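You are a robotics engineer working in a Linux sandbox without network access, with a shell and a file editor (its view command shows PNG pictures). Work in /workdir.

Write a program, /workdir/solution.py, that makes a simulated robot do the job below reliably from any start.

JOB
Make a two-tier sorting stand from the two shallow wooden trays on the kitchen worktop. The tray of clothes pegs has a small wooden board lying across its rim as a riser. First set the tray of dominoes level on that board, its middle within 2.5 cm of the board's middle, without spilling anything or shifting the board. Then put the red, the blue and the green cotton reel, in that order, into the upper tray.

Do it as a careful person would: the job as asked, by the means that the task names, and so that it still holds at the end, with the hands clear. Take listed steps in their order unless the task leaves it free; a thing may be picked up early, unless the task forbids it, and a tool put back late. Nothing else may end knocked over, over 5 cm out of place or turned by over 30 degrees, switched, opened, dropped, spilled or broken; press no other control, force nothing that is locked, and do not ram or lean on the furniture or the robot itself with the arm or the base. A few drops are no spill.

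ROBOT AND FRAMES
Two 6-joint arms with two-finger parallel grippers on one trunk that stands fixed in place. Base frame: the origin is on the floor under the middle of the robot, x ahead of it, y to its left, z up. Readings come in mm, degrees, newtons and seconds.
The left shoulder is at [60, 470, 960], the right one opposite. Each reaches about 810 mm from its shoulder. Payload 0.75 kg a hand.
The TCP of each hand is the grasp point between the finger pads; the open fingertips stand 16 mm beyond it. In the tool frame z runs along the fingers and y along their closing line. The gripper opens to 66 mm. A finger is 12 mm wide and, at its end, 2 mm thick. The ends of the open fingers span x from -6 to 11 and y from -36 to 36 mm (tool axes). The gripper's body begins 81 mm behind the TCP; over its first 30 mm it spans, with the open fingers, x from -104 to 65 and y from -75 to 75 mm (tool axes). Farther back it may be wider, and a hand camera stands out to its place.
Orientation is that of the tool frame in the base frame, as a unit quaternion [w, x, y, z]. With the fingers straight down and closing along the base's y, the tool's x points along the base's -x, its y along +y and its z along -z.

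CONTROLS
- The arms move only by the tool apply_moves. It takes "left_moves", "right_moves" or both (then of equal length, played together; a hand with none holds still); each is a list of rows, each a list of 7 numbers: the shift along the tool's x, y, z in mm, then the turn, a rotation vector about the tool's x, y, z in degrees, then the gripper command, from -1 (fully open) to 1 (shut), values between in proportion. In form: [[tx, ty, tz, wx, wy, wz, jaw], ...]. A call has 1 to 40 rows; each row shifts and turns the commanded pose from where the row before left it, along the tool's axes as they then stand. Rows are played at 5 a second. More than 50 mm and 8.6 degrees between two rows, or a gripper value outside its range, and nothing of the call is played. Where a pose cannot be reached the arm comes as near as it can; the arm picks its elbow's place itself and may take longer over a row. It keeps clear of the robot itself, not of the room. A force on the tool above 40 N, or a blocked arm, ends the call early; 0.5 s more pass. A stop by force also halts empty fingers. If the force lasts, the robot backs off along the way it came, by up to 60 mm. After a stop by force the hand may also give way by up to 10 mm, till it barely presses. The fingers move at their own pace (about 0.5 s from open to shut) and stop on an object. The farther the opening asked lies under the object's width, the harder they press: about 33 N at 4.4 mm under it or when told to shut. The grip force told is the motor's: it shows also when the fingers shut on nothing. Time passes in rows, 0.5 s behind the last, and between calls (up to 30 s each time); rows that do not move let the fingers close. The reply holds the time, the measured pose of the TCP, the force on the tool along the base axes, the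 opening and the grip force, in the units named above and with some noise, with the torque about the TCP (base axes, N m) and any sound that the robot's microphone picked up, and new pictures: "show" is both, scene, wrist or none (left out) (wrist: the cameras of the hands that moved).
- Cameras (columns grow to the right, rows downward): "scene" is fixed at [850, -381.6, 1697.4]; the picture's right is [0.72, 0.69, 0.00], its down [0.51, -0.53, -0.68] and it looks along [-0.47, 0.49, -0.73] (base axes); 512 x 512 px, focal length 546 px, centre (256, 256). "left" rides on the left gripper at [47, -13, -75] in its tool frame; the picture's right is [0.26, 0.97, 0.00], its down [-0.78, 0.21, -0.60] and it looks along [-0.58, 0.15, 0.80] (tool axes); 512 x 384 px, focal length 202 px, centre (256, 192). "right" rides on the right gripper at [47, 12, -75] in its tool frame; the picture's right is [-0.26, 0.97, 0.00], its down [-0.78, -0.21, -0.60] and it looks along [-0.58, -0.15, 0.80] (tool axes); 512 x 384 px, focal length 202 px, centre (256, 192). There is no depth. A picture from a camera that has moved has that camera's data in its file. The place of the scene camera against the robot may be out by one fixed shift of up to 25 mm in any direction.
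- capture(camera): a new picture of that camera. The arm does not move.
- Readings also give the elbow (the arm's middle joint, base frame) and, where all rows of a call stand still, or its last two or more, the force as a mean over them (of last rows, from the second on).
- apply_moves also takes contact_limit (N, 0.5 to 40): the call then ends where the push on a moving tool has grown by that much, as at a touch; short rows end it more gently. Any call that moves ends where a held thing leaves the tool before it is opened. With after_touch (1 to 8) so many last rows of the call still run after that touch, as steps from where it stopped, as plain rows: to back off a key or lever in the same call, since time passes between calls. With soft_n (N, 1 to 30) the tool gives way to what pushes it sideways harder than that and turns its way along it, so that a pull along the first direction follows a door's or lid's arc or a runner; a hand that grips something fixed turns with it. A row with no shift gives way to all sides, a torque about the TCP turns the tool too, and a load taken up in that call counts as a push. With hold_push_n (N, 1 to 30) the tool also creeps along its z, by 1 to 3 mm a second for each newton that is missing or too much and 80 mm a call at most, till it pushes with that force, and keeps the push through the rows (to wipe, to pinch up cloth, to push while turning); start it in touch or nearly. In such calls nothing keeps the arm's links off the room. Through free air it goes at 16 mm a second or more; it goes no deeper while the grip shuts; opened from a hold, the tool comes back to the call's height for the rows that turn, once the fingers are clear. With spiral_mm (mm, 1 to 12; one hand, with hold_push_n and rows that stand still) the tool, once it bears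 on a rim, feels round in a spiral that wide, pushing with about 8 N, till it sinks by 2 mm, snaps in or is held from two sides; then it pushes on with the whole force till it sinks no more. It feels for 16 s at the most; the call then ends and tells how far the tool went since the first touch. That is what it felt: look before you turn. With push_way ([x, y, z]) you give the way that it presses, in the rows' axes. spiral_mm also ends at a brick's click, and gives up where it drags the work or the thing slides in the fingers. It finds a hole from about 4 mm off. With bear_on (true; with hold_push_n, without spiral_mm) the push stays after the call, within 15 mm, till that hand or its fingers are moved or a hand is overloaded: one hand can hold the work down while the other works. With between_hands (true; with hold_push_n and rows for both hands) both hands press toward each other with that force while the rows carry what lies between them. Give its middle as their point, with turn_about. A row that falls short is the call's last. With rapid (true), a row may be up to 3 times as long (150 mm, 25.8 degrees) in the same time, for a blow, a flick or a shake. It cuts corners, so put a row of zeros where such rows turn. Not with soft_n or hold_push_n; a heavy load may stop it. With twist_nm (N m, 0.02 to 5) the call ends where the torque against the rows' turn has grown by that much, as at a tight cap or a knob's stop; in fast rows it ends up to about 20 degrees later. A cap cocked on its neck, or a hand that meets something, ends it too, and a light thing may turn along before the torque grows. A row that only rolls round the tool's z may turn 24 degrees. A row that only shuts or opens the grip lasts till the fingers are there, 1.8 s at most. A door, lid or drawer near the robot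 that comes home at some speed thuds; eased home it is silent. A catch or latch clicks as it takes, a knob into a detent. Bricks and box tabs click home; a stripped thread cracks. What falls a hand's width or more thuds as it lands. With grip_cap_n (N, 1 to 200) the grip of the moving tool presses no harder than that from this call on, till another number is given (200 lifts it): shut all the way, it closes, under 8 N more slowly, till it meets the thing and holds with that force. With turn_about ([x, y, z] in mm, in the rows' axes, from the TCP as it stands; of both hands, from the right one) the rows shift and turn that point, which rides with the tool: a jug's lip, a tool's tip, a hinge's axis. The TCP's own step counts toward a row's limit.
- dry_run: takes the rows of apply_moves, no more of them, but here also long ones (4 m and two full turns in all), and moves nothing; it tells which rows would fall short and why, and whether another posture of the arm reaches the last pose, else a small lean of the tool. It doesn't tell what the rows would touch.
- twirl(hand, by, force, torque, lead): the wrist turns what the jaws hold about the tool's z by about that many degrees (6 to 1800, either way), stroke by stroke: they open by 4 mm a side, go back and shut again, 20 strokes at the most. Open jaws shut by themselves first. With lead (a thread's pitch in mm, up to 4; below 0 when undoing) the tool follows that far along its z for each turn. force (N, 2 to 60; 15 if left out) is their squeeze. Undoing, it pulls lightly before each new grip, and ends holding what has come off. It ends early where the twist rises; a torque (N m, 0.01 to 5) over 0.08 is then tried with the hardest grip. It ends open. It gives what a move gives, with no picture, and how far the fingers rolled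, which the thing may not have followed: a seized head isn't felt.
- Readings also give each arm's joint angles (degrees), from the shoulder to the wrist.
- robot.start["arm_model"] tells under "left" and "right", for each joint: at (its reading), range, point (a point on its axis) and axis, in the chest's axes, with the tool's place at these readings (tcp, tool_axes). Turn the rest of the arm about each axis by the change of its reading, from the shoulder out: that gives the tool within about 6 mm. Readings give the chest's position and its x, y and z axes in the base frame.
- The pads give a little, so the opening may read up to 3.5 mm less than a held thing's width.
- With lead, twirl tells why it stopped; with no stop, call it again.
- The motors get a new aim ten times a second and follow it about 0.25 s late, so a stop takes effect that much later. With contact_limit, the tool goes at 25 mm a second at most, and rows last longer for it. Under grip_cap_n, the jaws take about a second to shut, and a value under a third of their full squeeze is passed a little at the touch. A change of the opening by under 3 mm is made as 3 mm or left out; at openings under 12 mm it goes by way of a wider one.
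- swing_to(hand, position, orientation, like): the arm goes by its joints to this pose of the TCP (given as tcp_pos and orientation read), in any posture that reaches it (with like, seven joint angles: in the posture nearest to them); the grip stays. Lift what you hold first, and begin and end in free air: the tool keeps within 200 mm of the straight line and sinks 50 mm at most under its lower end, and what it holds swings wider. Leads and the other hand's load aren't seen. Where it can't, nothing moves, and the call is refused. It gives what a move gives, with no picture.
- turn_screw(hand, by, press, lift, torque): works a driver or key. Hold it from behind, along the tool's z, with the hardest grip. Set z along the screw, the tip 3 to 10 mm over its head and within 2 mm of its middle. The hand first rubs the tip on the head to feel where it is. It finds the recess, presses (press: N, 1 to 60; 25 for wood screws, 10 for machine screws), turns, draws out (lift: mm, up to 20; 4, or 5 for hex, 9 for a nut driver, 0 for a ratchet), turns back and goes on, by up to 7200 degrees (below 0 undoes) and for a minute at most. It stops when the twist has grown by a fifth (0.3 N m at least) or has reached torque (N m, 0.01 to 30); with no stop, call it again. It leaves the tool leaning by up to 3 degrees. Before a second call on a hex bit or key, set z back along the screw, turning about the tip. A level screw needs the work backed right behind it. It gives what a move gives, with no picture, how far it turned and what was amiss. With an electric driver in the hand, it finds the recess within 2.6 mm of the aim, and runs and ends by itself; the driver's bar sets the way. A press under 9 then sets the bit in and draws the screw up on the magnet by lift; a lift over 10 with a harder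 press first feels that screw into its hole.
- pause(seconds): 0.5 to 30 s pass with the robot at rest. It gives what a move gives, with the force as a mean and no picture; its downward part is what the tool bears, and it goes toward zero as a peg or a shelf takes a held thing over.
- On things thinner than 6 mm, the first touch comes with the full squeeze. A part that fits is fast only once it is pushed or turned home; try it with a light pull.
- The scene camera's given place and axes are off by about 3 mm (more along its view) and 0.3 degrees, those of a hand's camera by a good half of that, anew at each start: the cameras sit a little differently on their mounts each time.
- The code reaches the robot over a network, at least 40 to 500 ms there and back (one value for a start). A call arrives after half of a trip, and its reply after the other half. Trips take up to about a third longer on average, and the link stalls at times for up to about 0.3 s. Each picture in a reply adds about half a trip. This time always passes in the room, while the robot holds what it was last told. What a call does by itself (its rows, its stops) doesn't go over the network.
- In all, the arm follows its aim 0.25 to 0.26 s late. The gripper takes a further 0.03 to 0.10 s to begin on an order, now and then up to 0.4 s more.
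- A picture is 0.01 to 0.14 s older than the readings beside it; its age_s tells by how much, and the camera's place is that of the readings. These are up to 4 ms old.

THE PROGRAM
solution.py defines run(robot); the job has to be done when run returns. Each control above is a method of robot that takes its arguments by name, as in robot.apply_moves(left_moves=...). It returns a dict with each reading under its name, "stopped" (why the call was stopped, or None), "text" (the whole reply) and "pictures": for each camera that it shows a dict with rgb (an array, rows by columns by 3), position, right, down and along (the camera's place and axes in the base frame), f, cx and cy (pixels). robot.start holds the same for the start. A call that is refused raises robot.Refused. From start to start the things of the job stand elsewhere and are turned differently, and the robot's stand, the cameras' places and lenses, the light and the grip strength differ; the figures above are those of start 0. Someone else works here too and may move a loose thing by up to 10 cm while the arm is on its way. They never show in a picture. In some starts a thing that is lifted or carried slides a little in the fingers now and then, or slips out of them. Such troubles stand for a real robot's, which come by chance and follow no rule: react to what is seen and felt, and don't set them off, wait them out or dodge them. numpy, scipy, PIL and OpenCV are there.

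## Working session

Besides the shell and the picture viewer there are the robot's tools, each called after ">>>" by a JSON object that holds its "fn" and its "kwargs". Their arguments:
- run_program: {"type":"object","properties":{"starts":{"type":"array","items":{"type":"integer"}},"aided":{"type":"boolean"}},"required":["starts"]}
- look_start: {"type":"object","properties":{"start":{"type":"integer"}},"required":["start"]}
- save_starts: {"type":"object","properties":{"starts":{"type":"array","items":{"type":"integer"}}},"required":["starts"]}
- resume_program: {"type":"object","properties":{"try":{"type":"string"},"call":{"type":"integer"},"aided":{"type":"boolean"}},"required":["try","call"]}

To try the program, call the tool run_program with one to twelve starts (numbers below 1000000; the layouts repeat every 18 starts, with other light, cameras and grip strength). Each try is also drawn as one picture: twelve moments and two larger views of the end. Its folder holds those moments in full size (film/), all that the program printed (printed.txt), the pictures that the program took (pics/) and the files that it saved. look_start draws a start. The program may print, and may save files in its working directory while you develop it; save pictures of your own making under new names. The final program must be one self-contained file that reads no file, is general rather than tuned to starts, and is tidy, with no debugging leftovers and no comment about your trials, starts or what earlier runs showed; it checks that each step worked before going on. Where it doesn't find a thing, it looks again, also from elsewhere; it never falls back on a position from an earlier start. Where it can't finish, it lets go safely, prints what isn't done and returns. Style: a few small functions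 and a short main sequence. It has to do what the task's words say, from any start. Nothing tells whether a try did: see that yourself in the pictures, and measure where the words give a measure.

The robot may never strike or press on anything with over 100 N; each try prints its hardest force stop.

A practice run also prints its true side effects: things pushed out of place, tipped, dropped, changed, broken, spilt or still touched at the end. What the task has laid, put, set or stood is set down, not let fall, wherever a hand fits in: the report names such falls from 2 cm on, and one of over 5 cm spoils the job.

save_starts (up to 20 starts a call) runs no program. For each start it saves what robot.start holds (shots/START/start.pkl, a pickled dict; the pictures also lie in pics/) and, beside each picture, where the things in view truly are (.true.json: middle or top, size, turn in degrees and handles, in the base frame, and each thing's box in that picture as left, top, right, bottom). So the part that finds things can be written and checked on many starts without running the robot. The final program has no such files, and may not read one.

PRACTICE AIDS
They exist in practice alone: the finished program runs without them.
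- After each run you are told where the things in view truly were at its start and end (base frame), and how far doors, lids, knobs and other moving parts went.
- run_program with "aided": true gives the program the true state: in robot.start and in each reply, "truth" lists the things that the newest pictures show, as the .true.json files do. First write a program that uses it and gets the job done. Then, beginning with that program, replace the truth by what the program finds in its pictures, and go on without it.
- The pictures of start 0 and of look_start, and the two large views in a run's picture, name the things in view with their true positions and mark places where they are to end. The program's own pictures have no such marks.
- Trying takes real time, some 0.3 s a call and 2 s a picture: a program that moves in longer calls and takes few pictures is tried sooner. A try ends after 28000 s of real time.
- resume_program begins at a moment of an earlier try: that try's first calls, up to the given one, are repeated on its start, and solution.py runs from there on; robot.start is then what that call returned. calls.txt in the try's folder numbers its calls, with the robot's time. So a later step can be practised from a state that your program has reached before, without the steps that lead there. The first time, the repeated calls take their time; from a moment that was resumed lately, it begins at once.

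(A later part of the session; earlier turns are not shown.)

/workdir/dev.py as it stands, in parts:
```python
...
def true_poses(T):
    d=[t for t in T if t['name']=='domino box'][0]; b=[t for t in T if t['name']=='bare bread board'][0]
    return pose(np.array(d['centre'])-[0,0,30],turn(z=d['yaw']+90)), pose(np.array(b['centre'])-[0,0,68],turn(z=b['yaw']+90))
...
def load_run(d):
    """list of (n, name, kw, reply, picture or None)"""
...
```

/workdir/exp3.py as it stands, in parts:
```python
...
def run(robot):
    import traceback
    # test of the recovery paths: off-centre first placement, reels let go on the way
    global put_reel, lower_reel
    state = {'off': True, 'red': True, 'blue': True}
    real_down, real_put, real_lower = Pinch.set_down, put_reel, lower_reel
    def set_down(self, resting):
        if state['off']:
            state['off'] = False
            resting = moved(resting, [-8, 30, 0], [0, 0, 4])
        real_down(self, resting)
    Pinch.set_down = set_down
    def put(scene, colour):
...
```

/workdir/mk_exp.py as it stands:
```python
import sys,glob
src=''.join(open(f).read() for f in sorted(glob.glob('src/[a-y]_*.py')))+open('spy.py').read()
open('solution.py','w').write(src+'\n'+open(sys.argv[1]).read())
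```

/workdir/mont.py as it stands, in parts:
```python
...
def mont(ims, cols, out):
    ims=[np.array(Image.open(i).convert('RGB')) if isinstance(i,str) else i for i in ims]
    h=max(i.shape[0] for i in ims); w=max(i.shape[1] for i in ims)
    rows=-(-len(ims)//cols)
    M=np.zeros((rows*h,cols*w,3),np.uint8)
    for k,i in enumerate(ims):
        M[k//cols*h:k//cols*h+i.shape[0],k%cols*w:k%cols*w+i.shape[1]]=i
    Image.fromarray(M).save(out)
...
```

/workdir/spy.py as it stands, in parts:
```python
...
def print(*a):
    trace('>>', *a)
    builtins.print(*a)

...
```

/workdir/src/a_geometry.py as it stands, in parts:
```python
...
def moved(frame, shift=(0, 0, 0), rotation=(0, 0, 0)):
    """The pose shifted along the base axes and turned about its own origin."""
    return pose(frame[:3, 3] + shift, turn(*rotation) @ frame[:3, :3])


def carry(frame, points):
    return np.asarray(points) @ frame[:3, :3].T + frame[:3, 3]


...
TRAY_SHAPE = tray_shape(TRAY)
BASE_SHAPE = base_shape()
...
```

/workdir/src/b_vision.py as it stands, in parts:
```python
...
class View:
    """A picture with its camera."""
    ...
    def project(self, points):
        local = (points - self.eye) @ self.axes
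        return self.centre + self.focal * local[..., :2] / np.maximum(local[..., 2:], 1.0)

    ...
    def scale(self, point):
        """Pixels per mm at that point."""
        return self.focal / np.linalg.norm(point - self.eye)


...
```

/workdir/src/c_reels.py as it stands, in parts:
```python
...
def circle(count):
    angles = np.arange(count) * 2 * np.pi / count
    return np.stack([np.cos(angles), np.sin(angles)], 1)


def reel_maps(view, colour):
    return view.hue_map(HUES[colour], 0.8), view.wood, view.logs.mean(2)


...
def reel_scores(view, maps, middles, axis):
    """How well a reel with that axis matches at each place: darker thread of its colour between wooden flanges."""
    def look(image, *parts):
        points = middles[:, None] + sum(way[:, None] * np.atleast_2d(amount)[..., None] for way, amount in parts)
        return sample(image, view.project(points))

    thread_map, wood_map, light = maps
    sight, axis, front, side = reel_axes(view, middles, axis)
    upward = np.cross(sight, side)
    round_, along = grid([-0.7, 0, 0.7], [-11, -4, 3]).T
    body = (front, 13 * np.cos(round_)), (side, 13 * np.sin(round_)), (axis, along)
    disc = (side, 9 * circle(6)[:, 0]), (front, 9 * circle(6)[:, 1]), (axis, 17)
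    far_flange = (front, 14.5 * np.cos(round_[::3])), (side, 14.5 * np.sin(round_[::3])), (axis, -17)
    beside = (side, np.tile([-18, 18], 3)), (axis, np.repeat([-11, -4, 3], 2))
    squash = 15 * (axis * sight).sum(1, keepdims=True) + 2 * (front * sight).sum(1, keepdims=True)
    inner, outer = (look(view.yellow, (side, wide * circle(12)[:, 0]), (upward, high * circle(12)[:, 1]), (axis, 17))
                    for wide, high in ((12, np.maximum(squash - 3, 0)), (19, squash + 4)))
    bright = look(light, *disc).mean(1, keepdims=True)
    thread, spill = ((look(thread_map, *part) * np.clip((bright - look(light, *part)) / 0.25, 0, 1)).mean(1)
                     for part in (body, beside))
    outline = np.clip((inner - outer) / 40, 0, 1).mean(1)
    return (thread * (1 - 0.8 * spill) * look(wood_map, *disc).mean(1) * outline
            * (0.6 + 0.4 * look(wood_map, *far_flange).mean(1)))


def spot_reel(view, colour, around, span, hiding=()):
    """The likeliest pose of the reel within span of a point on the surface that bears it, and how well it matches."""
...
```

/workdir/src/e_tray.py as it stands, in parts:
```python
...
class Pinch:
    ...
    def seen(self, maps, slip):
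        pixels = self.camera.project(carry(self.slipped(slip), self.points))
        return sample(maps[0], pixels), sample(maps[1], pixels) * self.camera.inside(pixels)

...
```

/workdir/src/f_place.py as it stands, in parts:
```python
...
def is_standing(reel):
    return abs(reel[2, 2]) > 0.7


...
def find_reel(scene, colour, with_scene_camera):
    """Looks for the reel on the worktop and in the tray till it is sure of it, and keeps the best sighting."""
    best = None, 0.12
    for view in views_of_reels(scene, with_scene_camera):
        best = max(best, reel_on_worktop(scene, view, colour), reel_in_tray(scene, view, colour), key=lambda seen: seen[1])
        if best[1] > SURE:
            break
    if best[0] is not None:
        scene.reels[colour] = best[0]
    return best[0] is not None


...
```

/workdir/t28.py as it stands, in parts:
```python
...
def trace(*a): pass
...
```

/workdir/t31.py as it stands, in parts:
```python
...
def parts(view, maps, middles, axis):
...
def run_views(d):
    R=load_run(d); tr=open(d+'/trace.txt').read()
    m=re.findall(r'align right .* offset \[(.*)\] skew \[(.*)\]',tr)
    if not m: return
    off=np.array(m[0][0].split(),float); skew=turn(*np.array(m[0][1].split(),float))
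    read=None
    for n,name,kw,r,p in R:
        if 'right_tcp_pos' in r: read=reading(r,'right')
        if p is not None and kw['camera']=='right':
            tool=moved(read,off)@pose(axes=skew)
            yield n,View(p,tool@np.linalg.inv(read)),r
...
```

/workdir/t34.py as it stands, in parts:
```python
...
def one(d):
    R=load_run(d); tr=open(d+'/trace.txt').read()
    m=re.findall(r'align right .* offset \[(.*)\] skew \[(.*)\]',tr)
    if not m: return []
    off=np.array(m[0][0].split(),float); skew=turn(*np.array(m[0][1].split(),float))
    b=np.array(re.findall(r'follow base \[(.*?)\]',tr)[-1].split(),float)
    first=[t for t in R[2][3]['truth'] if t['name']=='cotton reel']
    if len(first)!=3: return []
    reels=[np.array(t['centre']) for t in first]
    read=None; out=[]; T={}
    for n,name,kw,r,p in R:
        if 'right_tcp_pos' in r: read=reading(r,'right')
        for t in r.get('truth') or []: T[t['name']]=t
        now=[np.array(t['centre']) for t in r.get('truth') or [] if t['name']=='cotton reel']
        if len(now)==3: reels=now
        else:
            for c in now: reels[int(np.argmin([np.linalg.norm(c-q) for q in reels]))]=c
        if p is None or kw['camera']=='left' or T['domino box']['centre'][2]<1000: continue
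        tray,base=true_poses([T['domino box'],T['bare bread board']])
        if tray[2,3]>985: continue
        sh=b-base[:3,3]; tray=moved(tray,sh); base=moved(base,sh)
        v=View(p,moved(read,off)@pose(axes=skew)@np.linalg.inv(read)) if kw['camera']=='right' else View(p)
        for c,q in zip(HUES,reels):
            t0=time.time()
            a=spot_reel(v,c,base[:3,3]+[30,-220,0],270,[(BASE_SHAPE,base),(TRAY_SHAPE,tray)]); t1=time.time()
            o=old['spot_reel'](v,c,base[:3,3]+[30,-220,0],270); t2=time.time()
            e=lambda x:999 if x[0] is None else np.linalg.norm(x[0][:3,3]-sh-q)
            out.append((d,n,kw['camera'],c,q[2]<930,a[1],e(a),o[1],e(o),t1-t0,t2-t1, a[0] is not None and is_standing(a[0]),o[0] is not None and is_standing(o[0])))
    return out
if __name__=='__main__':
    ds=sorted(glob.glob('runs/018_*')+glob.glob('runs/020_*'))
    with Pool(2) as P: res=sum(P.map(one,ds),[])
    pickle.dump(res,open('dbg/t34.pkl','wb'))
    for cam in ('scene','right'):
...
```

```bash
cd /workdir && cat > t35.py <<'E'
from t31 import *
res=pickle.load(open('dbg/t34.pkl','rb'))
ims=[];seen=set()
for x in sorted([x for x in res if x[6]>=28 and x[5]<0.9],key=lambda x:-x[5]):
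    if (x[0],x[2],x[3]) in seen or len(ims)>=12: continue
    seen.add((x[0],x[2],x[3]))
    d=x[0]; tr=open(d+'/trace.txt').read(); b=np.array(re.findall(r'follow base \[(.*?)\]',tr)[-1].split(),float)
    R=load_run(d); T={}
    for n,name,kw,r,p in R:
        for t in r.get('truth') or []: T[t['name']]=t
        if n==x[1]: break
    v=View(p) if x[2]=='scene' else [v for n,v,r in run_views(d) if n==x[1]][0]
    tray,base=true_poses([T['domino box'],T['bare bread board']]); sh=b-base[:3,3]; tray=moved(tray,sh); base=moved(base,sh)
    reel,sc=spot_reel(v,x[3],base[:3,3]+[30,-220,0],270,[(BASE_SHAPE,base),(TRAY_SHAPE,tray)])
    c=v.project(reel[:3,3]); k=3/v.scale(reel[:3,3])
    M=np.array([[k,0,160-k*c[0]],[0,k,160-k*c[1]]]); im=cv2.warpAffine(v.rgb.astype(np.uint8),M,(320,320),flags=cv2.INTER_CUBIC)
    for h in (-19,19):
        for q in v.project(carry(reel,np.c_[15*circle(24),np.full(24,h)])): cv2.circle(im,tuple(np.int32(M@[*q,1])),1,(0,255,0),-1)
    cv2.putText(im,'%s %s %s %.2f %s'%(d[-3:],x[2],x[3],sc,'st' if is_standing(reel) else 'ly'),(3,15),0,0.5,(255,255,0),1); ims.append(im)
    P=parts(v,reel_maps(v,x[3]),reel[None,:3,3],reel[:3,2]); print(d,x[1],reel[:3,3],{k:round(float(x[0]),2) for k,x in P.items()})
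mont(ims,4,'dbg/fp.png')
E
python3 t35.py
```

```text
runs/020_start119 81 [ 381.  -111.9  924.7] {'hue': 0.69, 'dl': 0.47, 'dg': 0.51, 'spillhue': 0.22, 'wood': 1.0, 'outline': 1.0, 'far': 0.67}
runs/018_start119 68 [ 381.2 -111.7  924.7] {'hue': 0.7, 'dl': 0.5, 'dg': 0.53, 'spillhue': 0.3, 'wood': 1.0, 'outline': 1.0, 'far': 0.67}
runs/018_start113 77 [ 492.8 -171.3  921.8] {'hue': 0.47, 'dl': 0.61, 'dg': 0.65, 'spillhue': 0.02, 'wood': 1.0, 'outline': 0.87, 'far': 0.77}
runs/018_start117 103 [ 393.1 -183.7  928.1] {'hue': 0.54, 'dl': 0.49, 'dg': 0.51, 'spillhue': 0.2, 'wood': 1.0, 'outline': 0.78, 'far': 1.0}
runs/018_start121 76 [ 365.4 -182.6  925.4] {'hue': 0.63, 'dl': 0.45, 'dg': 0.48, 'spillhue': 0.21, 'wood': 1.0, 'outline': 0.69, 'far': 0.65}
runs/018_start121 89 [ 614.7 -194.2  925.4] {'hue': 0.77, 'dl': 1.1, 'dg': 1.11, 'spillhue': 0.11, 'wood': 1.0, 'outline': 0.67, 'far': 0.0}
runs/018_start113 80 [ 465.1 -178.5  921.8] {'hue': 0.33, 'dl': 0.46, 'dg': 0.49, 'spillhue': 0.16, 'wood': 1.0, 'outline': 0.91, 'far': 1.0}
runs/018_start124 101 [ 540.2 -157.2  922.3] {'hue': 0.67, 'dl': 0.76, 'dg': 0.77, 'spillhue': 0.13, 'wood': 1.0, 'outline': 0.67, 'far': 0.0}
runs/018_start121 70 [ 360.  -192.7  925.4] {'hue': 0.58, 'dl': 0.28, 'dg': 0.31, 'spillhue': 0.14, 'wood': 1.0, 'outline': 0.93, 'far': 0.0}
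runs/018_start122 95 [ 659.8 -202.6  921.7] {'hue': 0.68, 'dl': 1.26, 'dg': 1.28, 'spillhue': 0.36, 'wood': 1.0, 'outline': 0.67, 'far': 0.31}
runs/018_start124 92 [ 609.  -188.1  922.3] {'hue': 0.78, 'dl': 0.96, 'dg': 0.98, 'spillhue': 0.05, 'wood': 1.0, 'outline': 0.5, 'far': 0.0}
runs/018_start119 89 [ 556.3 -110.4  924.7] {'hue': 0.65, 'dl': 0.77, 'dg': 0.77, 'spillhue': 0.18, 'wood': 1.0, 'outline': 0.67, 'far': 0.0}
```

View /workdir/dbg/fp.png

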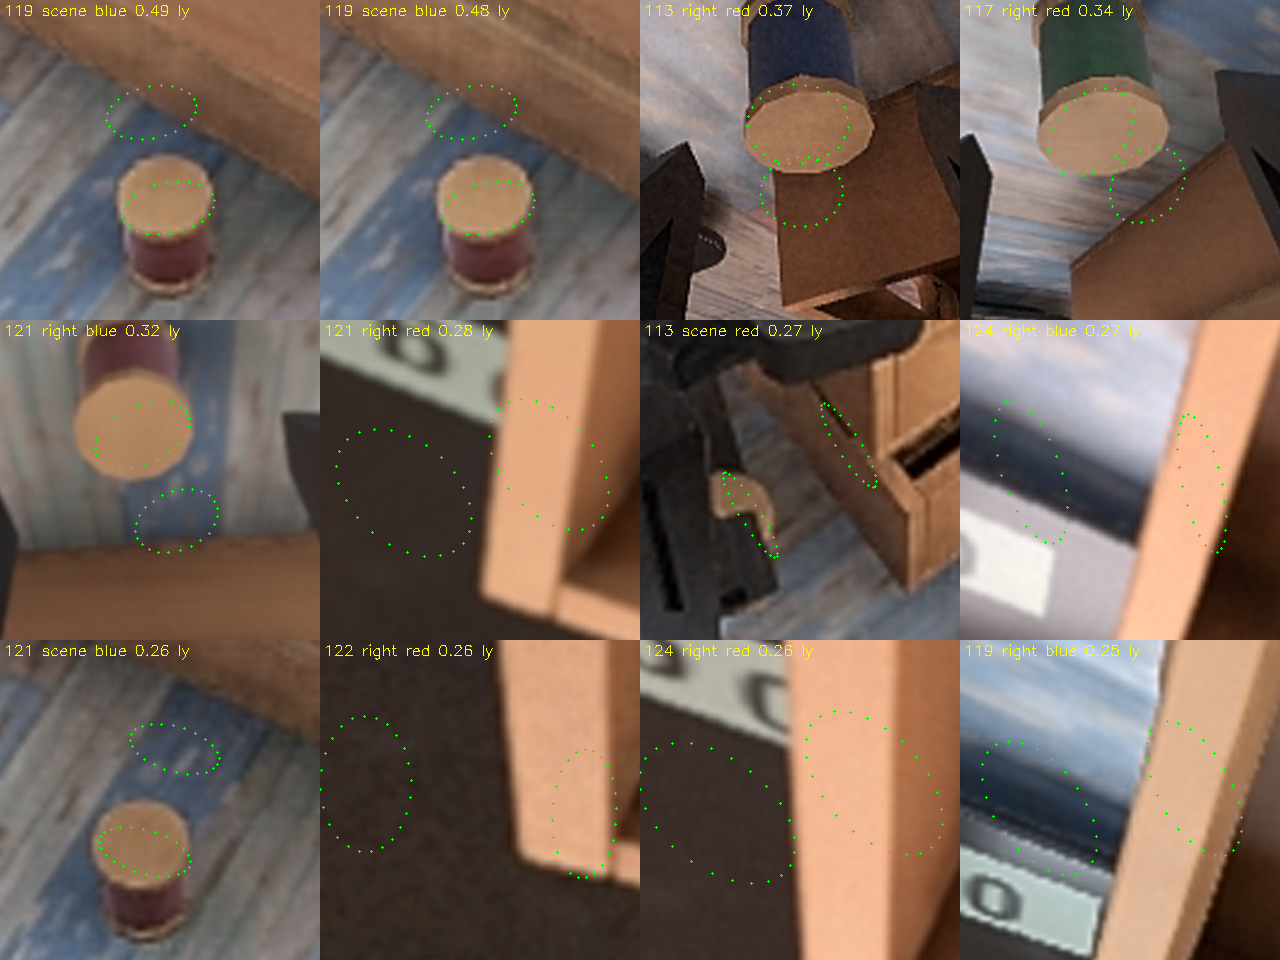

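```bash
cd /workdir && python3 - <<'E'
p='src/c_reels.py'; s=open(p).read()
s=s.replace('''    outline = np.clip((inner - outer) / 40, 0, 1).mean(1)
    return (thread''','''    outline = np.clip((inner - outer) / 40, 0, 1).mean(1)
    lying = abs(axis[:, 2]) < 0.7
    thread *= np.where(lying, 0.9 * look(thread_map, *body).mean(1) ** 2, 1)  # lying reels are the rarer
    return (thread''')
open(p,'w').write(s)
E
export OMP_NUM_THREADS=1 OPENBLAS_NUM_THREADS=1; python3 t31.py; time python3 t34.py
```

```text
108 132 [ 590.1 -221.9  921.2] 0.58 {'hue': 1.0, 'dl': 0.2, 'dg': 0.41, 'spillhue': 0.0, 'wood': 1.0, 'outline': 0.87, 'far': 0.86}
108 135 [ 592.6 -221.2  921.2] 0.42 {'hue': 1.0, 'dl': 0.16, 'dg': 0.33, 'spillhue': 0.0, 'wood': 1.0, 'outline': 0.91, 'far': 0.6}
108 157 [ 589.4 -219.9  921.2] 0.47 {'hue': 1.0, 'dl': 0.2, 'dg': 0.38, 'spillhue': 0.0, 'wood': 1.0, 'outline': 0.94, 'far': 0.55}
108 208 [ 591.  -219.2  921.2] 0.31 {'hue': 1.0, 'dl': 0.13, 'dg': 0.29, 'spillhue': 0.0, 'wood': 1.0, 'outline': 0.92, 'far': 0.67}
112 110 [ 510.5 -121.1  923.5] 0.31 {'hue': 0.97, 'dl': 0.25, 'dg': 0.41, 'spillhue': 0.13, 'wood': 1.0, 'outline': 0.89, 'far': 0.37}
112 127 [ 515.8 -122.2  923.5] 0.35 {'hue': 1.0, 'dl': 0.19, 'dg': 0.33, 'spillhue': 0.04, 'wood': 1.0, 'outline': 0.95, 'far': 0.41}
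112 149 [ 522.  -125.3  923.5] 0.69 {'hue': 1.0, 'dl': 0.26, 'dg': 0.47, 'spillhue': 0.06, 'wood': 1.0, 'outline': 0.91, 'far': 1.0}
112 151 [ 522.  -123.3  923.5] 0.52 {'hue': 1.0, 'dl': 0.23, 'dg': 0.42, 'spillhue': 0.3, 'wood': 1.0, 'outline': 0.84, 'far': 0.85}
112 167 [ 522.1 -120.2  923.5] 0.58 {'hue': 1.0, 'dl': 0.31, 'dg': 0.51, 'spillhue': 0.05, 'wood': 1.0, 'outline': 0.97, 'far': 0.84}
scene new true 143 [ 0.4  8.7 16.2 30.7 51.1] false 97 [13.9 14.1 14.2 14.2 14.3 14.3 14.3 14.4 14.5 14.5 14.7 15.7] lying 0
scene old true 140 [ 0.9  8.2 17.7 32.  51.2] false 100 [87.4 88.5 88.6 88.6 88.7 89.1 89.1 89.1 89.6 89.7 90.8 91.6] lying 0
right new true 131 [ 0.8  7.7 15.5 55.5 85.6] false 364 [17.1 17.1 17.6 19.1 19.5 19.5 21.  21.7 26.8 98.9 99.4 99.5] lying 0
right old true 130 [ 4.3  8.4 18.8 56.9 85.9] false 365 [30.4 30.6 31.7 31.8 31.8 32.1 34.9 38.1 38.7 98.9 99.4 99.5] lying 0
time 0.33434218549404016 0.23182046916209112
('runs/018_start120', 120, 'right', 'blue', np.True_) [ 1.  65.4  1.  65.4]
('runs/018_start120', 118, 'right', 'blue', np.True_) [ 1.  65.8  1.  65.8]
('runs/018_start120', 112, 'right', 'blue', np.True_) [ 1.  67.4  1.  67.4]
('runs/018_start121', 89, 'right', 'blue', np.True_) [  0.3 176.    0.3 176.1]
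('runs/018_start119', 84, 'right', 'blue', np.True_) [  0.2 221.8   0.2 222. ]
('runs/018_start124', 92, 'right', 'red', np.False_) [  0.2 293.4   0.2 270.3]
('runs/018_start124', 92, 'right', 'blue', np.False_) [  0.2 234.9   0.2 235.3]
('runs/018_start122', 95, 'right', 'blue', np.False_) [  0.2 242.8   0.2 239.7]
('runs/018_start123', 64, 'right', 'blue', np.True_) [  0.2 181.4   0.2 185.2]
('runs/020_start119', 151, 'right', 'blue', np.True_) [  0.2 221.1   0.2 222.3]
('runs/018_start117', 110, 'right', 'blue', np.False_) [  0.2 310.8   0.2 310.6]
('runs/018_start121', 99, 'right', 'red', np.False_) [  0.2 212.5   0.2 212.5]
real	3m56.159s
user	7m0.719s
sys	0m2.254s
```

```bash
cd /workdir && sed -e "s/a=spot_reel(v,c,base\[:3,3\]+\[30,-220,0\],270,\[(BASE_SHAPE,base),(TRAY_SHAPE,tray)\])/a=reel_in_tray(type('S',(),{'tray':tray}),v,c)/" -e "s/o=old\['spot_reel'\](v,c,base\[:3,3\]+\[30,-220,0\],270)/o=a/" -e "s/t34.pkl/t36.pkl/" -e "s/^old={}/old={}\nimport builtins; builtins.trace=lambda *a:None/" -e "s/runs\/020_\*')/runs\/020_*')+glob.glob('runs\/021_start1[12][72]')/" t34.py > t36.py && export OMP_NUM_THREADS=1 OPENBLAS_NUM_THREADS=1; time python3 t36.py; grep -h 'in tray' runs/01[5-9]*/trace.txt runs/020*/trace.txt | awk '{printf "%.1f\n",$NF}' | sort -n | uniq -c | tr '\n' ';'
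```

```text
scene new true 89 [32.6 44.7 56.  65.9 86.1] false 259 [0.  0.  0.  0.  0.  0.  0.  0.  1.5 1.7 2.2 6.4] lying 5
scene old true 89 [32.6 44.7 56.  65.9 86.1] false 259 [0.  0.  0.  0.  0.  0.  0.  0.  1.5 1.7 2.2 6.4] lying 5
right new true 112 [ 1.   9.9 23.7 53.3 75. ] false 512 [23.2 23.8 23.9 24.2 24.4 24.7 24.7 25.4 26.  27.5 54.4 63.5] lying 2
right old true 112 [ 1.   9.9 23.7 53.3 75. ] false 512 [23.2 23.8 23.9 24.2 24.4 24.7 24.7 25.4 26.  27.5 54.4 63.5] lying 2
time 0.07862544305040021 8.661069987732687e-07
('runs/018_start123', 91, 'right', 'blue', np.False_) [  0.6 330.6   0.6 330.6]
('runs/018_start123', 91, 'right', 'red', np.False_) [ 0.5 48.8  0.5 48.8]
('runs/018_start120', 97, 'right', 'red', np.False_) [ 0.3 77.   0.3 77. ]
('runs/020_start119', 174, 'right', 'blue', np.False_) [ 0.3 79.5  0.3 79.5]
('runs/018_start116', 118, 'right', 'green', np.False_) [ 0.2 95.7  0.2 95.7]
('runs/018_start125', 80, 'right', 'red', np.False_) [ 0.2 95.5  0.2 95.5]
('runs/018_start116', 95, 'right', 'blue', np.False_) [ 0.2 73.8  0.2 73.8]
('runs/018_start121', 89, 'right', 'red', np.False_) [ 0.2 79.6  0.2 79.6]
('runs/018_start119', 127, 'right', 'green', np.False_) [ 0.2 88.3  0.2 88.3]
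('runs/018_start123', 86, 'right', 'blue', np.False_) [  0.2 341.2   0.2 341.2]
('runs/018_start124', 92, 'right', 'blue', np.False_) [ 0.2 77.5  0.2 77.5]
('runs/018_start125', 104, 'right', 'blue', np.False_) [ 0.2 92.3  0.2 92.3]
      4 0.0;      2 0.1;      1 0.3;      3 0.4;      2 0.5;      2 0.6;      3 0.7;     11 0.8;      8 0.9;      6 1.0;
real	0m57.198s
user	1m33.378s
sys	0m0.539s
```

```bash
cd /workdir && sed -e "s/t34.pkl/t36.pkl/" -e "s/reel,sc=spot_reel(v,x\[3\],base.*/reel,sc=reel_in_tray(type('S',(),{'tray':tray}),v,x[3])/" -e "s/^res=/import builtins; builtins.trace=lambda *a:None\nres=/" -e "s/k=3\/v.scale/k=2\/v.scale/" t35.py > t37.py && python3 t37.py >/dev/null
```

```text
(no output)
```

View /workdir/dbg/fp.png

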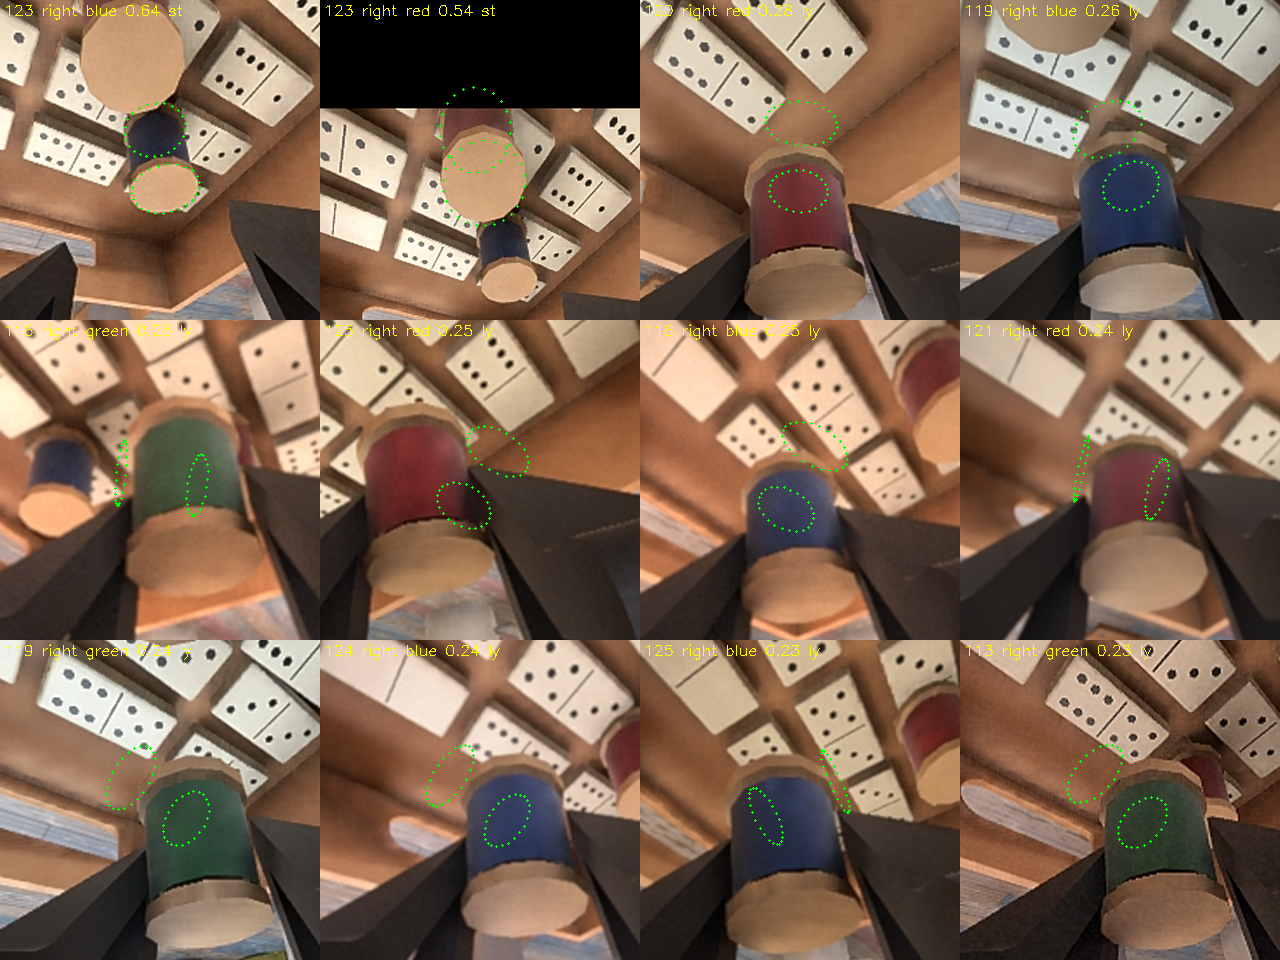

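```bash
cd /workdir && sed -i 's/    best = None, 0.12/    best = None, LIKELY/' src/f_place.py && sed -i "s/state = {'off': True/state = {'off': False/" exp3.py && python3 mk_exp.py exp3.py && python3 -c "import ast;ast.parse(open('solution.py').read())"
```

```text
(no output)
```

>>> {"fn": "run_program", "kwargs": {"starts": [108,112,116,124], "aided": true}}

```text
start 108: the program ran to its end; ended at 251 s after 161 calls; force stops 0; side effects: reel blue1 was dropped, not set down; cotton reel was let fall 7 cm into its place; picture: runs/022_start108/film.png
truly, at the start (base frame, mm): domino box middle [542.0, 239.0, 935.0], turned -90.0 degrees; bare bread board middle [520.0, 20.0, 973.0], turned -90.0 degrees; cotton reel middle [558.0, -225.0, 924.0], turned -59.0 degrees; cotton reel middle [467.0, -213.0, 924.0], turned 51.0 degrees; cotton reel middle [623.0, -176.0, 924.0], turned -45.0 degrees; clothes peg middle [414.0, -23.0, 916.0], turned -86.0 degrees; clothes peg middle [440.0, -25.0, 916.0], turned -86.0 degrees; clothes peg middle [469.0, -25.0, 916.0], turned -94.0 degrees; clothes peg middle [414.0, 62.0, 916.0], turned -95.0 degrees; clothes peg middle [442.0, 62.0, 916.0], turned -85.0 degrees; clothes peg middle [500.0, -22.0, 916.0], turned -93.0 degrees; peg box middle [520.0, 20.0, 935.0], turned -90.0 degrees; 0-4 domino middle [451.0, 184.0, 914.0], turned -90.0 degrees; clothes peg middle [612.0, -21.0, 916.0], turned -88.0 degrees
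truly, at the end (base frame, mm): domino box middle [518.0, 20.0, 1011.0], turned -91.0 degrees; bare bread board middle [520.0, 20.0, 973.0], turned -90.0 degrees; cotton reel middle [516.0, -4.0, 1008.0], turned -39.0 degrees; cotton reel middle [555.0, 28.0, 1008.0], turned 34.0 degrees; cotton reel middle [470.0, -5.0, 1013.0], turned -51.0 degrees
truly, parts that move: kitchen scale tare button slides from 0 (shut) to 2 (open) mm: -0 at the start, -0 to -0 on the way, -0 at the end
Done.

start 112: the program ran to its end; ended at 259 s after 185 calls; force stops 0; side effects: reel blue1 was dropped, not set down; cotton reel was let fall 6 cm into its place; picture: runs/022_start112/film.png
truly, at the start (base frame, mm): domino box middle [359.0, 340.0, 935.0], turned -90.0 degrees; bare bread board middle [370.0, -30.0, 973.0], turned -90.0 degrees; cotton reel middle [501.0, -182.0, 924.0], turned -32.0 degrees; cotton reel middle [328.0, -357.0, 924.0], turned 62.0 degrees; cotton reel middle [336.0, -197.0, 924.0], turned -93.0 degrees; clothes peg middle [264.0, -73.0, 916.0], turned -86.0 degrees; clothes peg middle [290.0, -75.0, 916.0], turned -86.0 degrees; clothes peg middle [264.0, 12.0, 916.0], turned -95.0 degrees; clothes peg middle [292.0, 12.0, 916.0], turned -85.0 degrees; clothes peg middle [319.0, 13.0, 916.0], turned -96.0 degrees; clothes peg middle [319.0, -75.0, 916.0], turned -94.0 degrees; peg box middle [370.0, -30.0, 935.0], turned -90.0 degrees; clothes peg middle [434.0, 13.0, 916.0], turned -92.0 degrees; 0-4 domino middle [268.0, 285.0, 914.0], turned -90.0 degrees; clothes peg middle [430.0, -71.0, 916.0], turned -94.0 degrees; 1-4 domino middle [302.0, 284.0, 914.0], turned -90.0 degrees
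truly, at the end (base frame, mm): domino box middle [368.0, -30.0, 1011.0], turned -91.0 degrees; bare bread board middle [372.0, -17.0, 973.0], turned -89.0 degrees; cotton reel middle [388.0, -13.0, 1013.0], turned -58.0 degrees; cotton reel middle [330.0, -39.0, 1013.0], turned 99.0 degrees; cotton reel middle [331.0, 21.0, 1013.0], turned -76.0 degrees; batter jug middle [578.0, 672.0, 965.0], turned 20.0 degrees; mug middle [571.0, -423.0, 948.0], turned -170.0 degrees; water jug middle [586.0, 404.0, 985.0], turned -10.0 degrees; enamel bowl middle [635.0, -660.0, 945.0], turned 180.0 degrees
truly, parts that move: kitchen scale tare button slides from 0 (shut) to 2 (open) mm: -0 at the start, -0 to -0 on the way, -0 at the end; Cumin drawer slides from 0 (shut) to 101 (open) mm: 0 at the start, 0 to 0 on the way, 0 at the end; Cloves drawer slides from 0 (shut) to 101 (open) mm: 0 at the start, 0 to 0 on the way, 0 at the end; Mustard drawer slides from 0 (shut) to 101 (open) mm: 0 at the start, 0 to 0 on the way, 0 at the end
Done.

start 116: the program ran to its end; ended at 209 s after 131 calls; force stops 0; side effects: reel blue1 was dropped, not set down; cotton reel was let fall 6 cm into its place; picture: runs/022_start116/film.png
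truly, at the start (base frame, mm): domino box middle [345.0, 393.0, 935.0], turned -90.0 degrees; bare bread board middle [370.0, 20.0, 973.0], turned -90.0 degrees; cotton reel middle [444.0, -171.0, 924.0], turned -65.0 degrees; cotton reel middle [398.0, -299.0, 924.0], turned -129.0 degrees; cotton reel middle [499.0, -158.0, 924.0], turned -140.0 degrees; clothes peg middle [290.0, -25.0, 916.0], turned -86.0 degrees; clothes peg middle [264.0, -23.0, 916.0], turned -86.0 degrees; clothes peg middle [264.0, 62.0, 916.0], turned -95.0 degrees; clothes peg middle [292.0, 62.0, 916.0], turned -85.0 degrees; clothes peg middle [319.0, -25.0, 916.0], turned -94.0 degrees; clothes peg middle [319.0, 63.0, 916.0], turned -96.0 degrees; peg box middle [370.0, 20.0, 935.0], turned -90.0 degrees; clothes peg middle [430.0, -21.0, 916.0], turned -94.0 degrees; clothes peg middle [434.0, 63.0, 916.0], turned -92.0 degrees; clothes peg middle [462.0, -21.0, 916.0], turned -88.0 degrees; clothes peg middle [462.0, 62.0, 916.0], turned -85.0 degrees
truly, at the end (base frame, mm): domino box middle [369.0, 19.0, 1011.0], turned -91.0 degrees; bare bread board middle [370.0, 20.0, 973.0], turned -90.0 degrees; cotton reel middle [377.0, 64.0, 1008.0], turned 162.0 degrees; cotton reel middle [409.0, -3.0, 1008.0], turned -98.0 degrees; cotton reel middle [316.0, 31.0, 1013.0], turned -115.0 degrees; water jug middle [586.0, 454.0, 985.0], turned -10.0 degrees; batter jug middle [578.0, 722.0, 965.0], turned 20.0 degrees; enamel bowl middle [635.0, -610.0, 945.0], turned 180.0 degrees; mug middle [571.0, -373.0, 948.0], turned -170.0 degrees
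truly, parts that move: kitchen scale tare button slides from 0 (shut) to 2 (open) mm: -0 at the start, -0 to -0 on the way, -0 at the end; Pepper drawer slides from 0 (shut) to 101 (open) mm: 0 at the start, 0 to 0 on the way, 0 at the end
Done.

start 124: the program ran to its end; ended at 219 s after 147 calls; force stops 0; side effects: reel blue1 was dropped, not set down; cotton reel was let fall 6 cm into its place; picture: runs/022_start124/film.png
truly, at the start (base frame, mm): domino box middle [401.0, 185.0, 935.0], turned -90.0 degrees; bare bread board middle [370.0, -30.0, 973.0], turned -90.0 degrees; cotton reel middle [416.0, -211.0, 924.0], turned -145.0 degrees; cotton reel middle [342.0, -255.0, 924.0], turned -47.0 degrees; cotton reel middle [374.0, -330.0, 924.0], turned 109.0 degrees; 0-4 domino middle [310.0, 130.0, 914.0], turned -90.0 degrees; clothes peg middle [292.0, 12.0, 916.0], turned -85.0 degrees; clothes peg middle [264.0, 12.0, 916.0], turned -95.0 degrees; clothes peg middle [319.0, 13.0, 916.0], turned -96.0 degrees; 1-4 domino middle [344.0, 129.0, 914.0], turned -90.0 degrees; 2-5 domino middle [380.0, 128.0, 914.0], turned -90.0 degrees; 0-2 domino middle [310.0, 186.0, 914.0], turned -90.0 degrees; 1-2 domino middle [346.0, 185.0, 914.0], turned -90.0 degrees; clothes peg middle [290.0, -75.0, 916.0], turned -86.0 degrees; peg box middle [370.0, -30.0, 935.0], turned -90.0 degrees; clothes peg middle [264.0, -73.0, 916.0], turned -86.0 degrees
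truly, at the end (base frame, mm): domino box middle [371.0, -28.0, 1011.0], turned -90.0 degrees; bare bread board middle [370.0, -30.0, 973.0], turned -90.0 degrees; cotton reel middle [389.0, 14.0, 1013.0], turned -160.0 degrees; cotton reel middle [431.0, -37.0, 1008.0], turned -86.0 degrees; cotton reel middle [352.0, -19.0, 1013.0], turned 142.0 degrees; batter jug middle [578.0, 672.0, 965.0], turned 20.0 degrees; water jug middle [586.0, 404.0, 985.0], turned -10.0 degrees; enamel bowl middle [635.0, -660.0, 945.0], turned 180.0 degrees
truly, parts that move: kitchen scale tare button slides from 0 (shut) to 2 (open) mm: -0 at the start, -0 to -0 on the way, -0 at the end
Done.
```

```bash
cd /workdir && python3 - <<'E'
import pickle,numpy as np
log=pickle.load(open('runs/022_start112/log.pkl','rb')); last={}
for n,name,kw,r in log:
    for t in r.get('truth') or []:
        if t['name'] in('bare bread board','peg box') or t['name']=='domino box' and n>55:
            k=(tuple(t['centre']),t['yaw'],t['tilt'])
            if last.get(t['name'])!=k: print(n,name,t['name'],k)
            last[t['name']]=k
E
grep -v 'fit \|on worktop' runs/022_start112/trace.txt | cut -c1-150 | sed -n 75,175p
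```

```text
1 swing_to bare bread board ((370.0, -30.0, 973.0), -90.0, 0)
1 swing_to peg box ((370.0, -30.0, 935.0), -90.0, 0)
56 swing_to domino box ((369.0, -29.0, 1011.0), -91.0, 0)
89 apply_moves domino box ((368.0, 4.0, 1011.0), -90.0, 0)
89 apply_moves bare bread board ((372.0, -17.0, 973.0), -89.0, 0)
97 apply_moves domino box ((368.0, 5.0, 1011.0), -90.0, 0)
154 apply_moves domino box ((368.0, 7.0, 1011.0), -90.0, 0)
157 apply_moves domino box ((368.0, 6.0, 1011.0), -90.0, 0)
159 apply_moves domino box ((367.0, 7.0, 1015.0), -90.0, 2)
161 apply_moves domino box ((372.0, 5.0, 1021.0), -88.0, 4)
163 capture domino box ((371.0, 5.0, 1022.0), -88.0, 4)
164 apply_moves domino box ((369.0, 6.0, 1049.0), -90.0, 1)
166 capture domino box ((369.0, 6.0, 1050.0), -90.0, 1)
167 apply_moves domino box ((366.0, -24.0, 1067.0), -90.0, 2)
168 capture domino box ((366.0, -25.0, 1067.0), -90.0, 2)
169 apply_moves domino box ((367.0, -29.0, 1045.0), -89.0, 1)
172 apply_moves domino box ((369.0, -32.0, 1040.0), -90.0, 1)
173 apply_moves domino box ((368.0, -29.0, 1022.0), -90.0, 0)
174 apply_moves domino box ((368.0, -28.0, 1017.0), -90.0, 1)
175 apply_moves domino box ((369.0, -26.0, 1015.0), -90.0, 2)
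176 apply_moves domino box ((368.0, -28.0, 1011.0), -90.0, 0)
177 apply_moves domino box ((368.0, -28.0, 1011.0), -91.0, 0)
178 apply_moves domino box ((368.0, -30.0, 1011.0), -91.0, 0)
 #56 88s r [ 267 -567 1165] z [ -1   0 -57] F [10 -4  9] op 48.0 0  [ 404 -160  924] [ 328 -357  924] [ 336 -197  924]
 #57 capture scene 
in tray? red [107.6  -2.5  32. ] 0.03
plan red 14
 #58 93s r [ 397 -192 1113] z [  1  24 -52] F [-12  -9  -7] op 48.0 0  [ 404 -160  924] [ 328 -357  924] [ 336 -197  924]
 #59 95s r [ 406 -188 1006] z [  2  24 -52] F [1 0 6] op 48.0 0  [ 404 -160  924] [ 328 -357  924] [ 336 -197  924]
 #60 capture right 
close red [-3.4 -7.4  0. ] 0.78 
 #61 97s r [ 401 -182  967] z [  2  24 -52] F [2 0 7] op 48.0 0  [ 404 -160  924] [ 328 -357  924] [ 336 -197  924]
 #62 capture right 
close red [-3.3 -5.7  0. ] 0.62 
 #63 100s r [ 398 -165  929] z [  1  24 -52] F [-4 -2  4] op 48.0 0  [ 404 -160  924] [ 328 -357  924] [ 336 -197  924]
 #64 101s r [ 398 -164  929] z [  2  24 -52] F [-2 -3  3] op 48.0 0  [ 404 -160  924] [ 328 -357  924] [ 336 -197  924]
 #65 102s r [ 399 -163  930] z [  2  24 -52] F [-11  -6  -3] op 48.0 0  [ 404 -160  924] [ 328 -357  924] [ 336 -197  924]
 #66 103s r [ 399 -163  931] z [  2  24 -52] F [-10  -7   0] op 26.5 33  [ 402 -161  924]t1 [ 328 -357  924] [ 336 -197  924]
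 #67 105s r [ 403 -162  956] z [  0  45 -36] F [12  7 -4] op 26.5 32  [ 411 -157  955]t27 [ 328 -357  924] [ 336 -197  924]
 #68 106s r [ 402 -162  956] z [  0  45 -35] F [13  7 -3] op 49.5 0  [ 411 -146  924] [ 328 -357  924] [ 336 -197  924]
 #69 108s r [ 402 -162  956] z [  0  45 -35] F [13  6 -3] op 0.0 26  [ 411 -146  924] [ 328 -357  924] [ 336 -197  924]
 #70 capture scene 
follow base [375.8 -11.5 909.3] tray [375.7 -10.7 985.4] [-0.   0.1 -1.5]
put [37.  35.1 41.9]
 #71 110s r [ 402 -162  956] z [  0  45 -35] F [ 6  4 -6] op 47.6 0  [ 411 -146  924] [ 328 -357  924] [ 336 -197  924]
 #72 112s r [ 405 -213 1017] z [  0  45 -35] F [  2   2 -10] op 47.6 0  [ 411 -146  924] [ 328 -357  924] [ 336 -197  924]
 #73 capture right 
in tray? red [-99.2 -98.6  27. ] 0.06
 #74 114s r [ 408 -212 1116] z [  0  45 -35] F [ 1  3 -8] op 47.6 0  [ 411 -146  924] [ 328 -357  924]
 #75 116s r [ 265 -566 1161] z [ -1   1 -57] F [ 3 -1 -7] op 47.6 0  [ 411 -146  924] [ 328 -357  924]
 #76 capture scene 
in tray? red [108.   6.  32.] 0.02
 #77 119s r [ 270 -354 1121] z [ 17  10 -54] F [ 9  2 10] op 65.5 0  [ 411 -146  924] [ 328 -357  924] [ 336 -197  924]
 #78 120s r [ 273 -355 1076] z [ 17   9 -54] F [10  6  8] op 65.5 0  [ 411 -146  924] [ 328 -357  924] [ 336 -197  924]
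 #79 capture right 
in tray? red [105.8  18.9  32. ] 0.09
plan red 4
 #80 122s r [ 270 -356 1115] z [ 17  10 -54] F [-4 -4 -9] op 47.6 0  [ 411 -146  924] [ 328 -357  924] [ 336 -197  924]
 #81 125s r [ 409 -179 1114] z [  1  24 -52] F [-14  -8 -10] op 47.6 0  [ 411 -146  924] [ 328 -357  924] [ 336 -197  924]
 #82 126s r [ 409 -177 1004] z [  1  24 -52] F [2 0 7] op 47.6 0  [ 411 -146  924] [ 328 -357  924] [ 336 -197  924]
 #83 capture right 
close red [ 1.9 -5.5  0. ] 0.39 
 #84 129s r [ 406 -167  966] z [  1  24 -52] F [ 2 -1  6] op 47.6 0  [ 411 -146  924] [ 328 -357  924] [ 336 -197  924]
 #85 capture right 
close red [ 2.2 -3.5  0. ] 0.34 
 #86 131s r [ 408 -150  930] z [  1  24 -52] F [1 0 7] op 47.6 0  [ 411 -146  924] [ 328 -357  924] [ 336 -197  924]
 #87 132s r [ 408 -150  930] z [  1  24 -52] F [ 3 -1  8] op 28.1 33  [ 411 -146  924] [ 328 -357  924] [ 336 -197  924]
 #88 capture scene 
follow base [375.8 -11.4 909.3] tray [375.7 -10.8 985.4] [-0.   0.1 -1.5]
put [ 1.5 54.  42. ]
 #89 135s r [ 410 -146 1098] z [  0  23 -52] F [-3 -2 -9] op 26.5 33  [ 409 -142 1092]t17 [ 328 -357  924] [ 336 -197  924]
 #90 138s r [ 366   14 1130] z [ 16  18 -52] F [ -9 -17 -11] op 26.5 33  [ 368   16 1120]t18 [ 328 -357  924] [ 336 -197  924]
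 #91 139s r [ 369   25 1062] z [ 14  17 -53] F [16 28 11] op 26.5 33  [ 371   27 1052]t20 [ 328 -357  924] [ 336 -197  924]
 #92 140s r [ 367   21 1084] z [ 15  19 -52] F [13 25 10] op 26.5 32  [ 370   23 1074]t18 [ 328 -357  924] [ 336 -197  924]
 #93 capture right 
domino [15.  0.  0.] 0.94 cramp 0
slide red 0.38 [1.2 1.8 1.3]
 #94 142s r [ 383   22 1072] z [ 16  20 -51] F [6 9 7] op 26.5 33  [ 386   24 1063]t16 [ 328 -357  924] [ 336 -197  924]
 #95 143s r [ 386   24 1043] z [ 15  20 -51] F [2 2 7] op 26.5 33  [ 389   26 1034]t17 [ 328 -357  924] [ 336 -197  924]
 #96 145s r [ 388   27 1025] z [ 15  20 -52] F [10 15 19] op 26.5 33  [ 391   28 1016]t17 [ 328 -357  924] [ 336 -197  924]
 #97 146s r [ 388   26 1025] z [ 16  20 -52] F [10 15 19] op 26.5 32  [ 391   28 1016]t16 [ 328 -357  924] [ 336 -197  924]
 #98 147s r [ 387   25 1023] z [ 15  19 -52] F [ 4  7 17] op 26.5 33  [ 390   27 1015]t11 [ 328 -357  924] [ 336 -197  924]
 #99 148s r [ 385   24 1006] z [ 14  18 -53] F [2 2 7] op 47.6 0  [ 388   24 1013] [ 328 -357  924] [ 336 -197  924]
 #100 150s r [ 372    4 1060] z [ 13  15 -54] F [ 2  2 -8] op 47.6 0  [ 388   24 1013] [ 328 -357  924] [ 336 -197  924]
 #101 151s r [ 371    5 1091] z [ 14  18 -53] F [ 0  3 -8] op 47.6 0  [ 388   24 1013] [ 328 -357  924] [ 336 -197  924]
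 #102 capture right 
in tray? red [18.2 54.7 32. ] 0.93
plan blue 14
 #103 152s r [ 369    1 1141] z [ 15  20 -52] F [-13 -20 -14] op 47.6 0  [ 388   24 1013] [ 328 -357  924] [ 336 -197  924]
 #104 153s r [ 370    3 1121] z [ 14  18 -52] F [2 2 6] op 47.6 0  [ 388   24 1013] [ 328 -357  924] [ 336 -197  924]
 #105 157s r [ 299 -367 1113] z [ 22   7 -52] F [9 6 5] op 47.6 0  [ 388   24 1013] [ 328 -357  924] [ 336 -197  924]
 #106 158s r [ 293 -369 1002] z [ 23   7 -52] F [7 4 5] op 47.6 0  [ 388   24 1013] [ 328 -357  924] [ 336 -197  924]
 #107 capture right 
close blue [ 7.3 -1.3  0. ] 0.98 
 #108 160s r [ 317 -364  968] z [ 24   7 -52] F [-1  0  8] op 47.6 0  [ 328 -357  924] [ 336 -197  924]
 #109 capture right 
close blue [ 6.1 -1.   0. ] 1.00 
 #110 163s r [ 330 -357  933] z [ 23   7 -52] F [-1 -1  7] op 47.6 0  [ 328 -357  924] [ 336 -197  924]
 #111 164s r [ 330 -357  932] z [ 23   7 -52] F [-3 -2  4] op 28.5 33  [ 328 -358  924] [ 336 -197  924]
 #112 capture scene 
follow base [375.8 -11.6 909.3] tray [374.8  23.1 985.4] [-0.   0.1 -0.1]
put [-36.    0.1  42. ]
 #113 167s r [ 332 -356 1105] z [ 22   6 -53] F [-1  1 -9] op 28.5 33  [ 388   24 1013] [ 328 -355 1097]t1 [ 336 -197  924]
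 #114 170s r [ 330    0 1119] z [ 15  20 -52] F [-10 -20 -12] op 28.5 33  [ 388   24 1013] [ 328   -3 1112]t1 [ 336 -197  924]
 #115 171s r [ 330    4 1077] z [ 13  19 -53] F [ 6 14  8] op 28.5 33  [ 388   24 1013] [ 328    0 1070]t1 [ 336 -197  924]
 #116 172s r [ 331    2 1072] z [ 13  18 -53] F [13 23  8] op 28.5 33  [ 388   24 1013] [ 329   -2 1065]t1 [ 336 -197  924]
 #117 173s r [ 330    0 1083] z [ 14  19 -52] F [ 0 -1 -8] op 28.5 32  [ 388   24 1013] [ 329   -4 1076] [ 336 -197  924]
 #118 175s r [ 331   -1 1084] z [ 14  19 -52] F [ 6 11  0] op 50.3 0  [ 388   24 1013] [ 330   -4 1013] [ 336 -197  924]
 #119 176s r [ 330    0 1086] z [ 15  20 -52] F [11 22  9] op 0.0 24  [ 388   24 1013] [ 330   -4 1013] [ 336 -197  924]
 #120 178s r [ 330   -1 1086] z [ 15  20 -52] F [ 2  1 -7] op 48.0 0  [ 388   24 1013] [ 330   -4 1013] [ 336 -197  924]
 #121 179s r [ 317  -25 1178] z [ 15  20 -51] F [ -5 -10 -14] op 48.0 0  [ 388   24 1013] [ 330   -4 1013] [ 336 -197  924]
 #122 capture right 
in tray? blue [-38.2  -6.8  32. ] 0.12
 #123 182s r [ 266 -567 1165] z [ -1   0 -57] F [12 -3  8] op 48.0 0  [ 388   24 1013] [ 330   -4 1013] [ 336 -197  924]
 #124 capture scene 
in tray? blue [-39.8  -6.2  32. ] 0.78
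plan green 14
 #125 186s r [ 303 -218 1116] z [ 19  15 -52] F [-6 -9 -6] op 48.0 0  [ 388   24 1013] [ 330   -4 1013] [ 336 -197  924]
 #126 187s r [ 314 -214 1005] z [ 19  15 -52] F [-1  1  6] op 48.0 0  [ 388   24 1013] [ 330   -4 1013] [ 336 -197  924]
 #127 capture right 
close green [ 5.6 -0.9  0. ] 0.23 
 #128 189s r [ 328 -207  965] z [ 19  15 -52] F [-1  1  6] op 48.0 0  [ 388   24 1013] [ 330   -4 1013] [ 336 -197  924]
 #129 capture right 
close green [ 3.9 -1.   0. ] 0.35 
```

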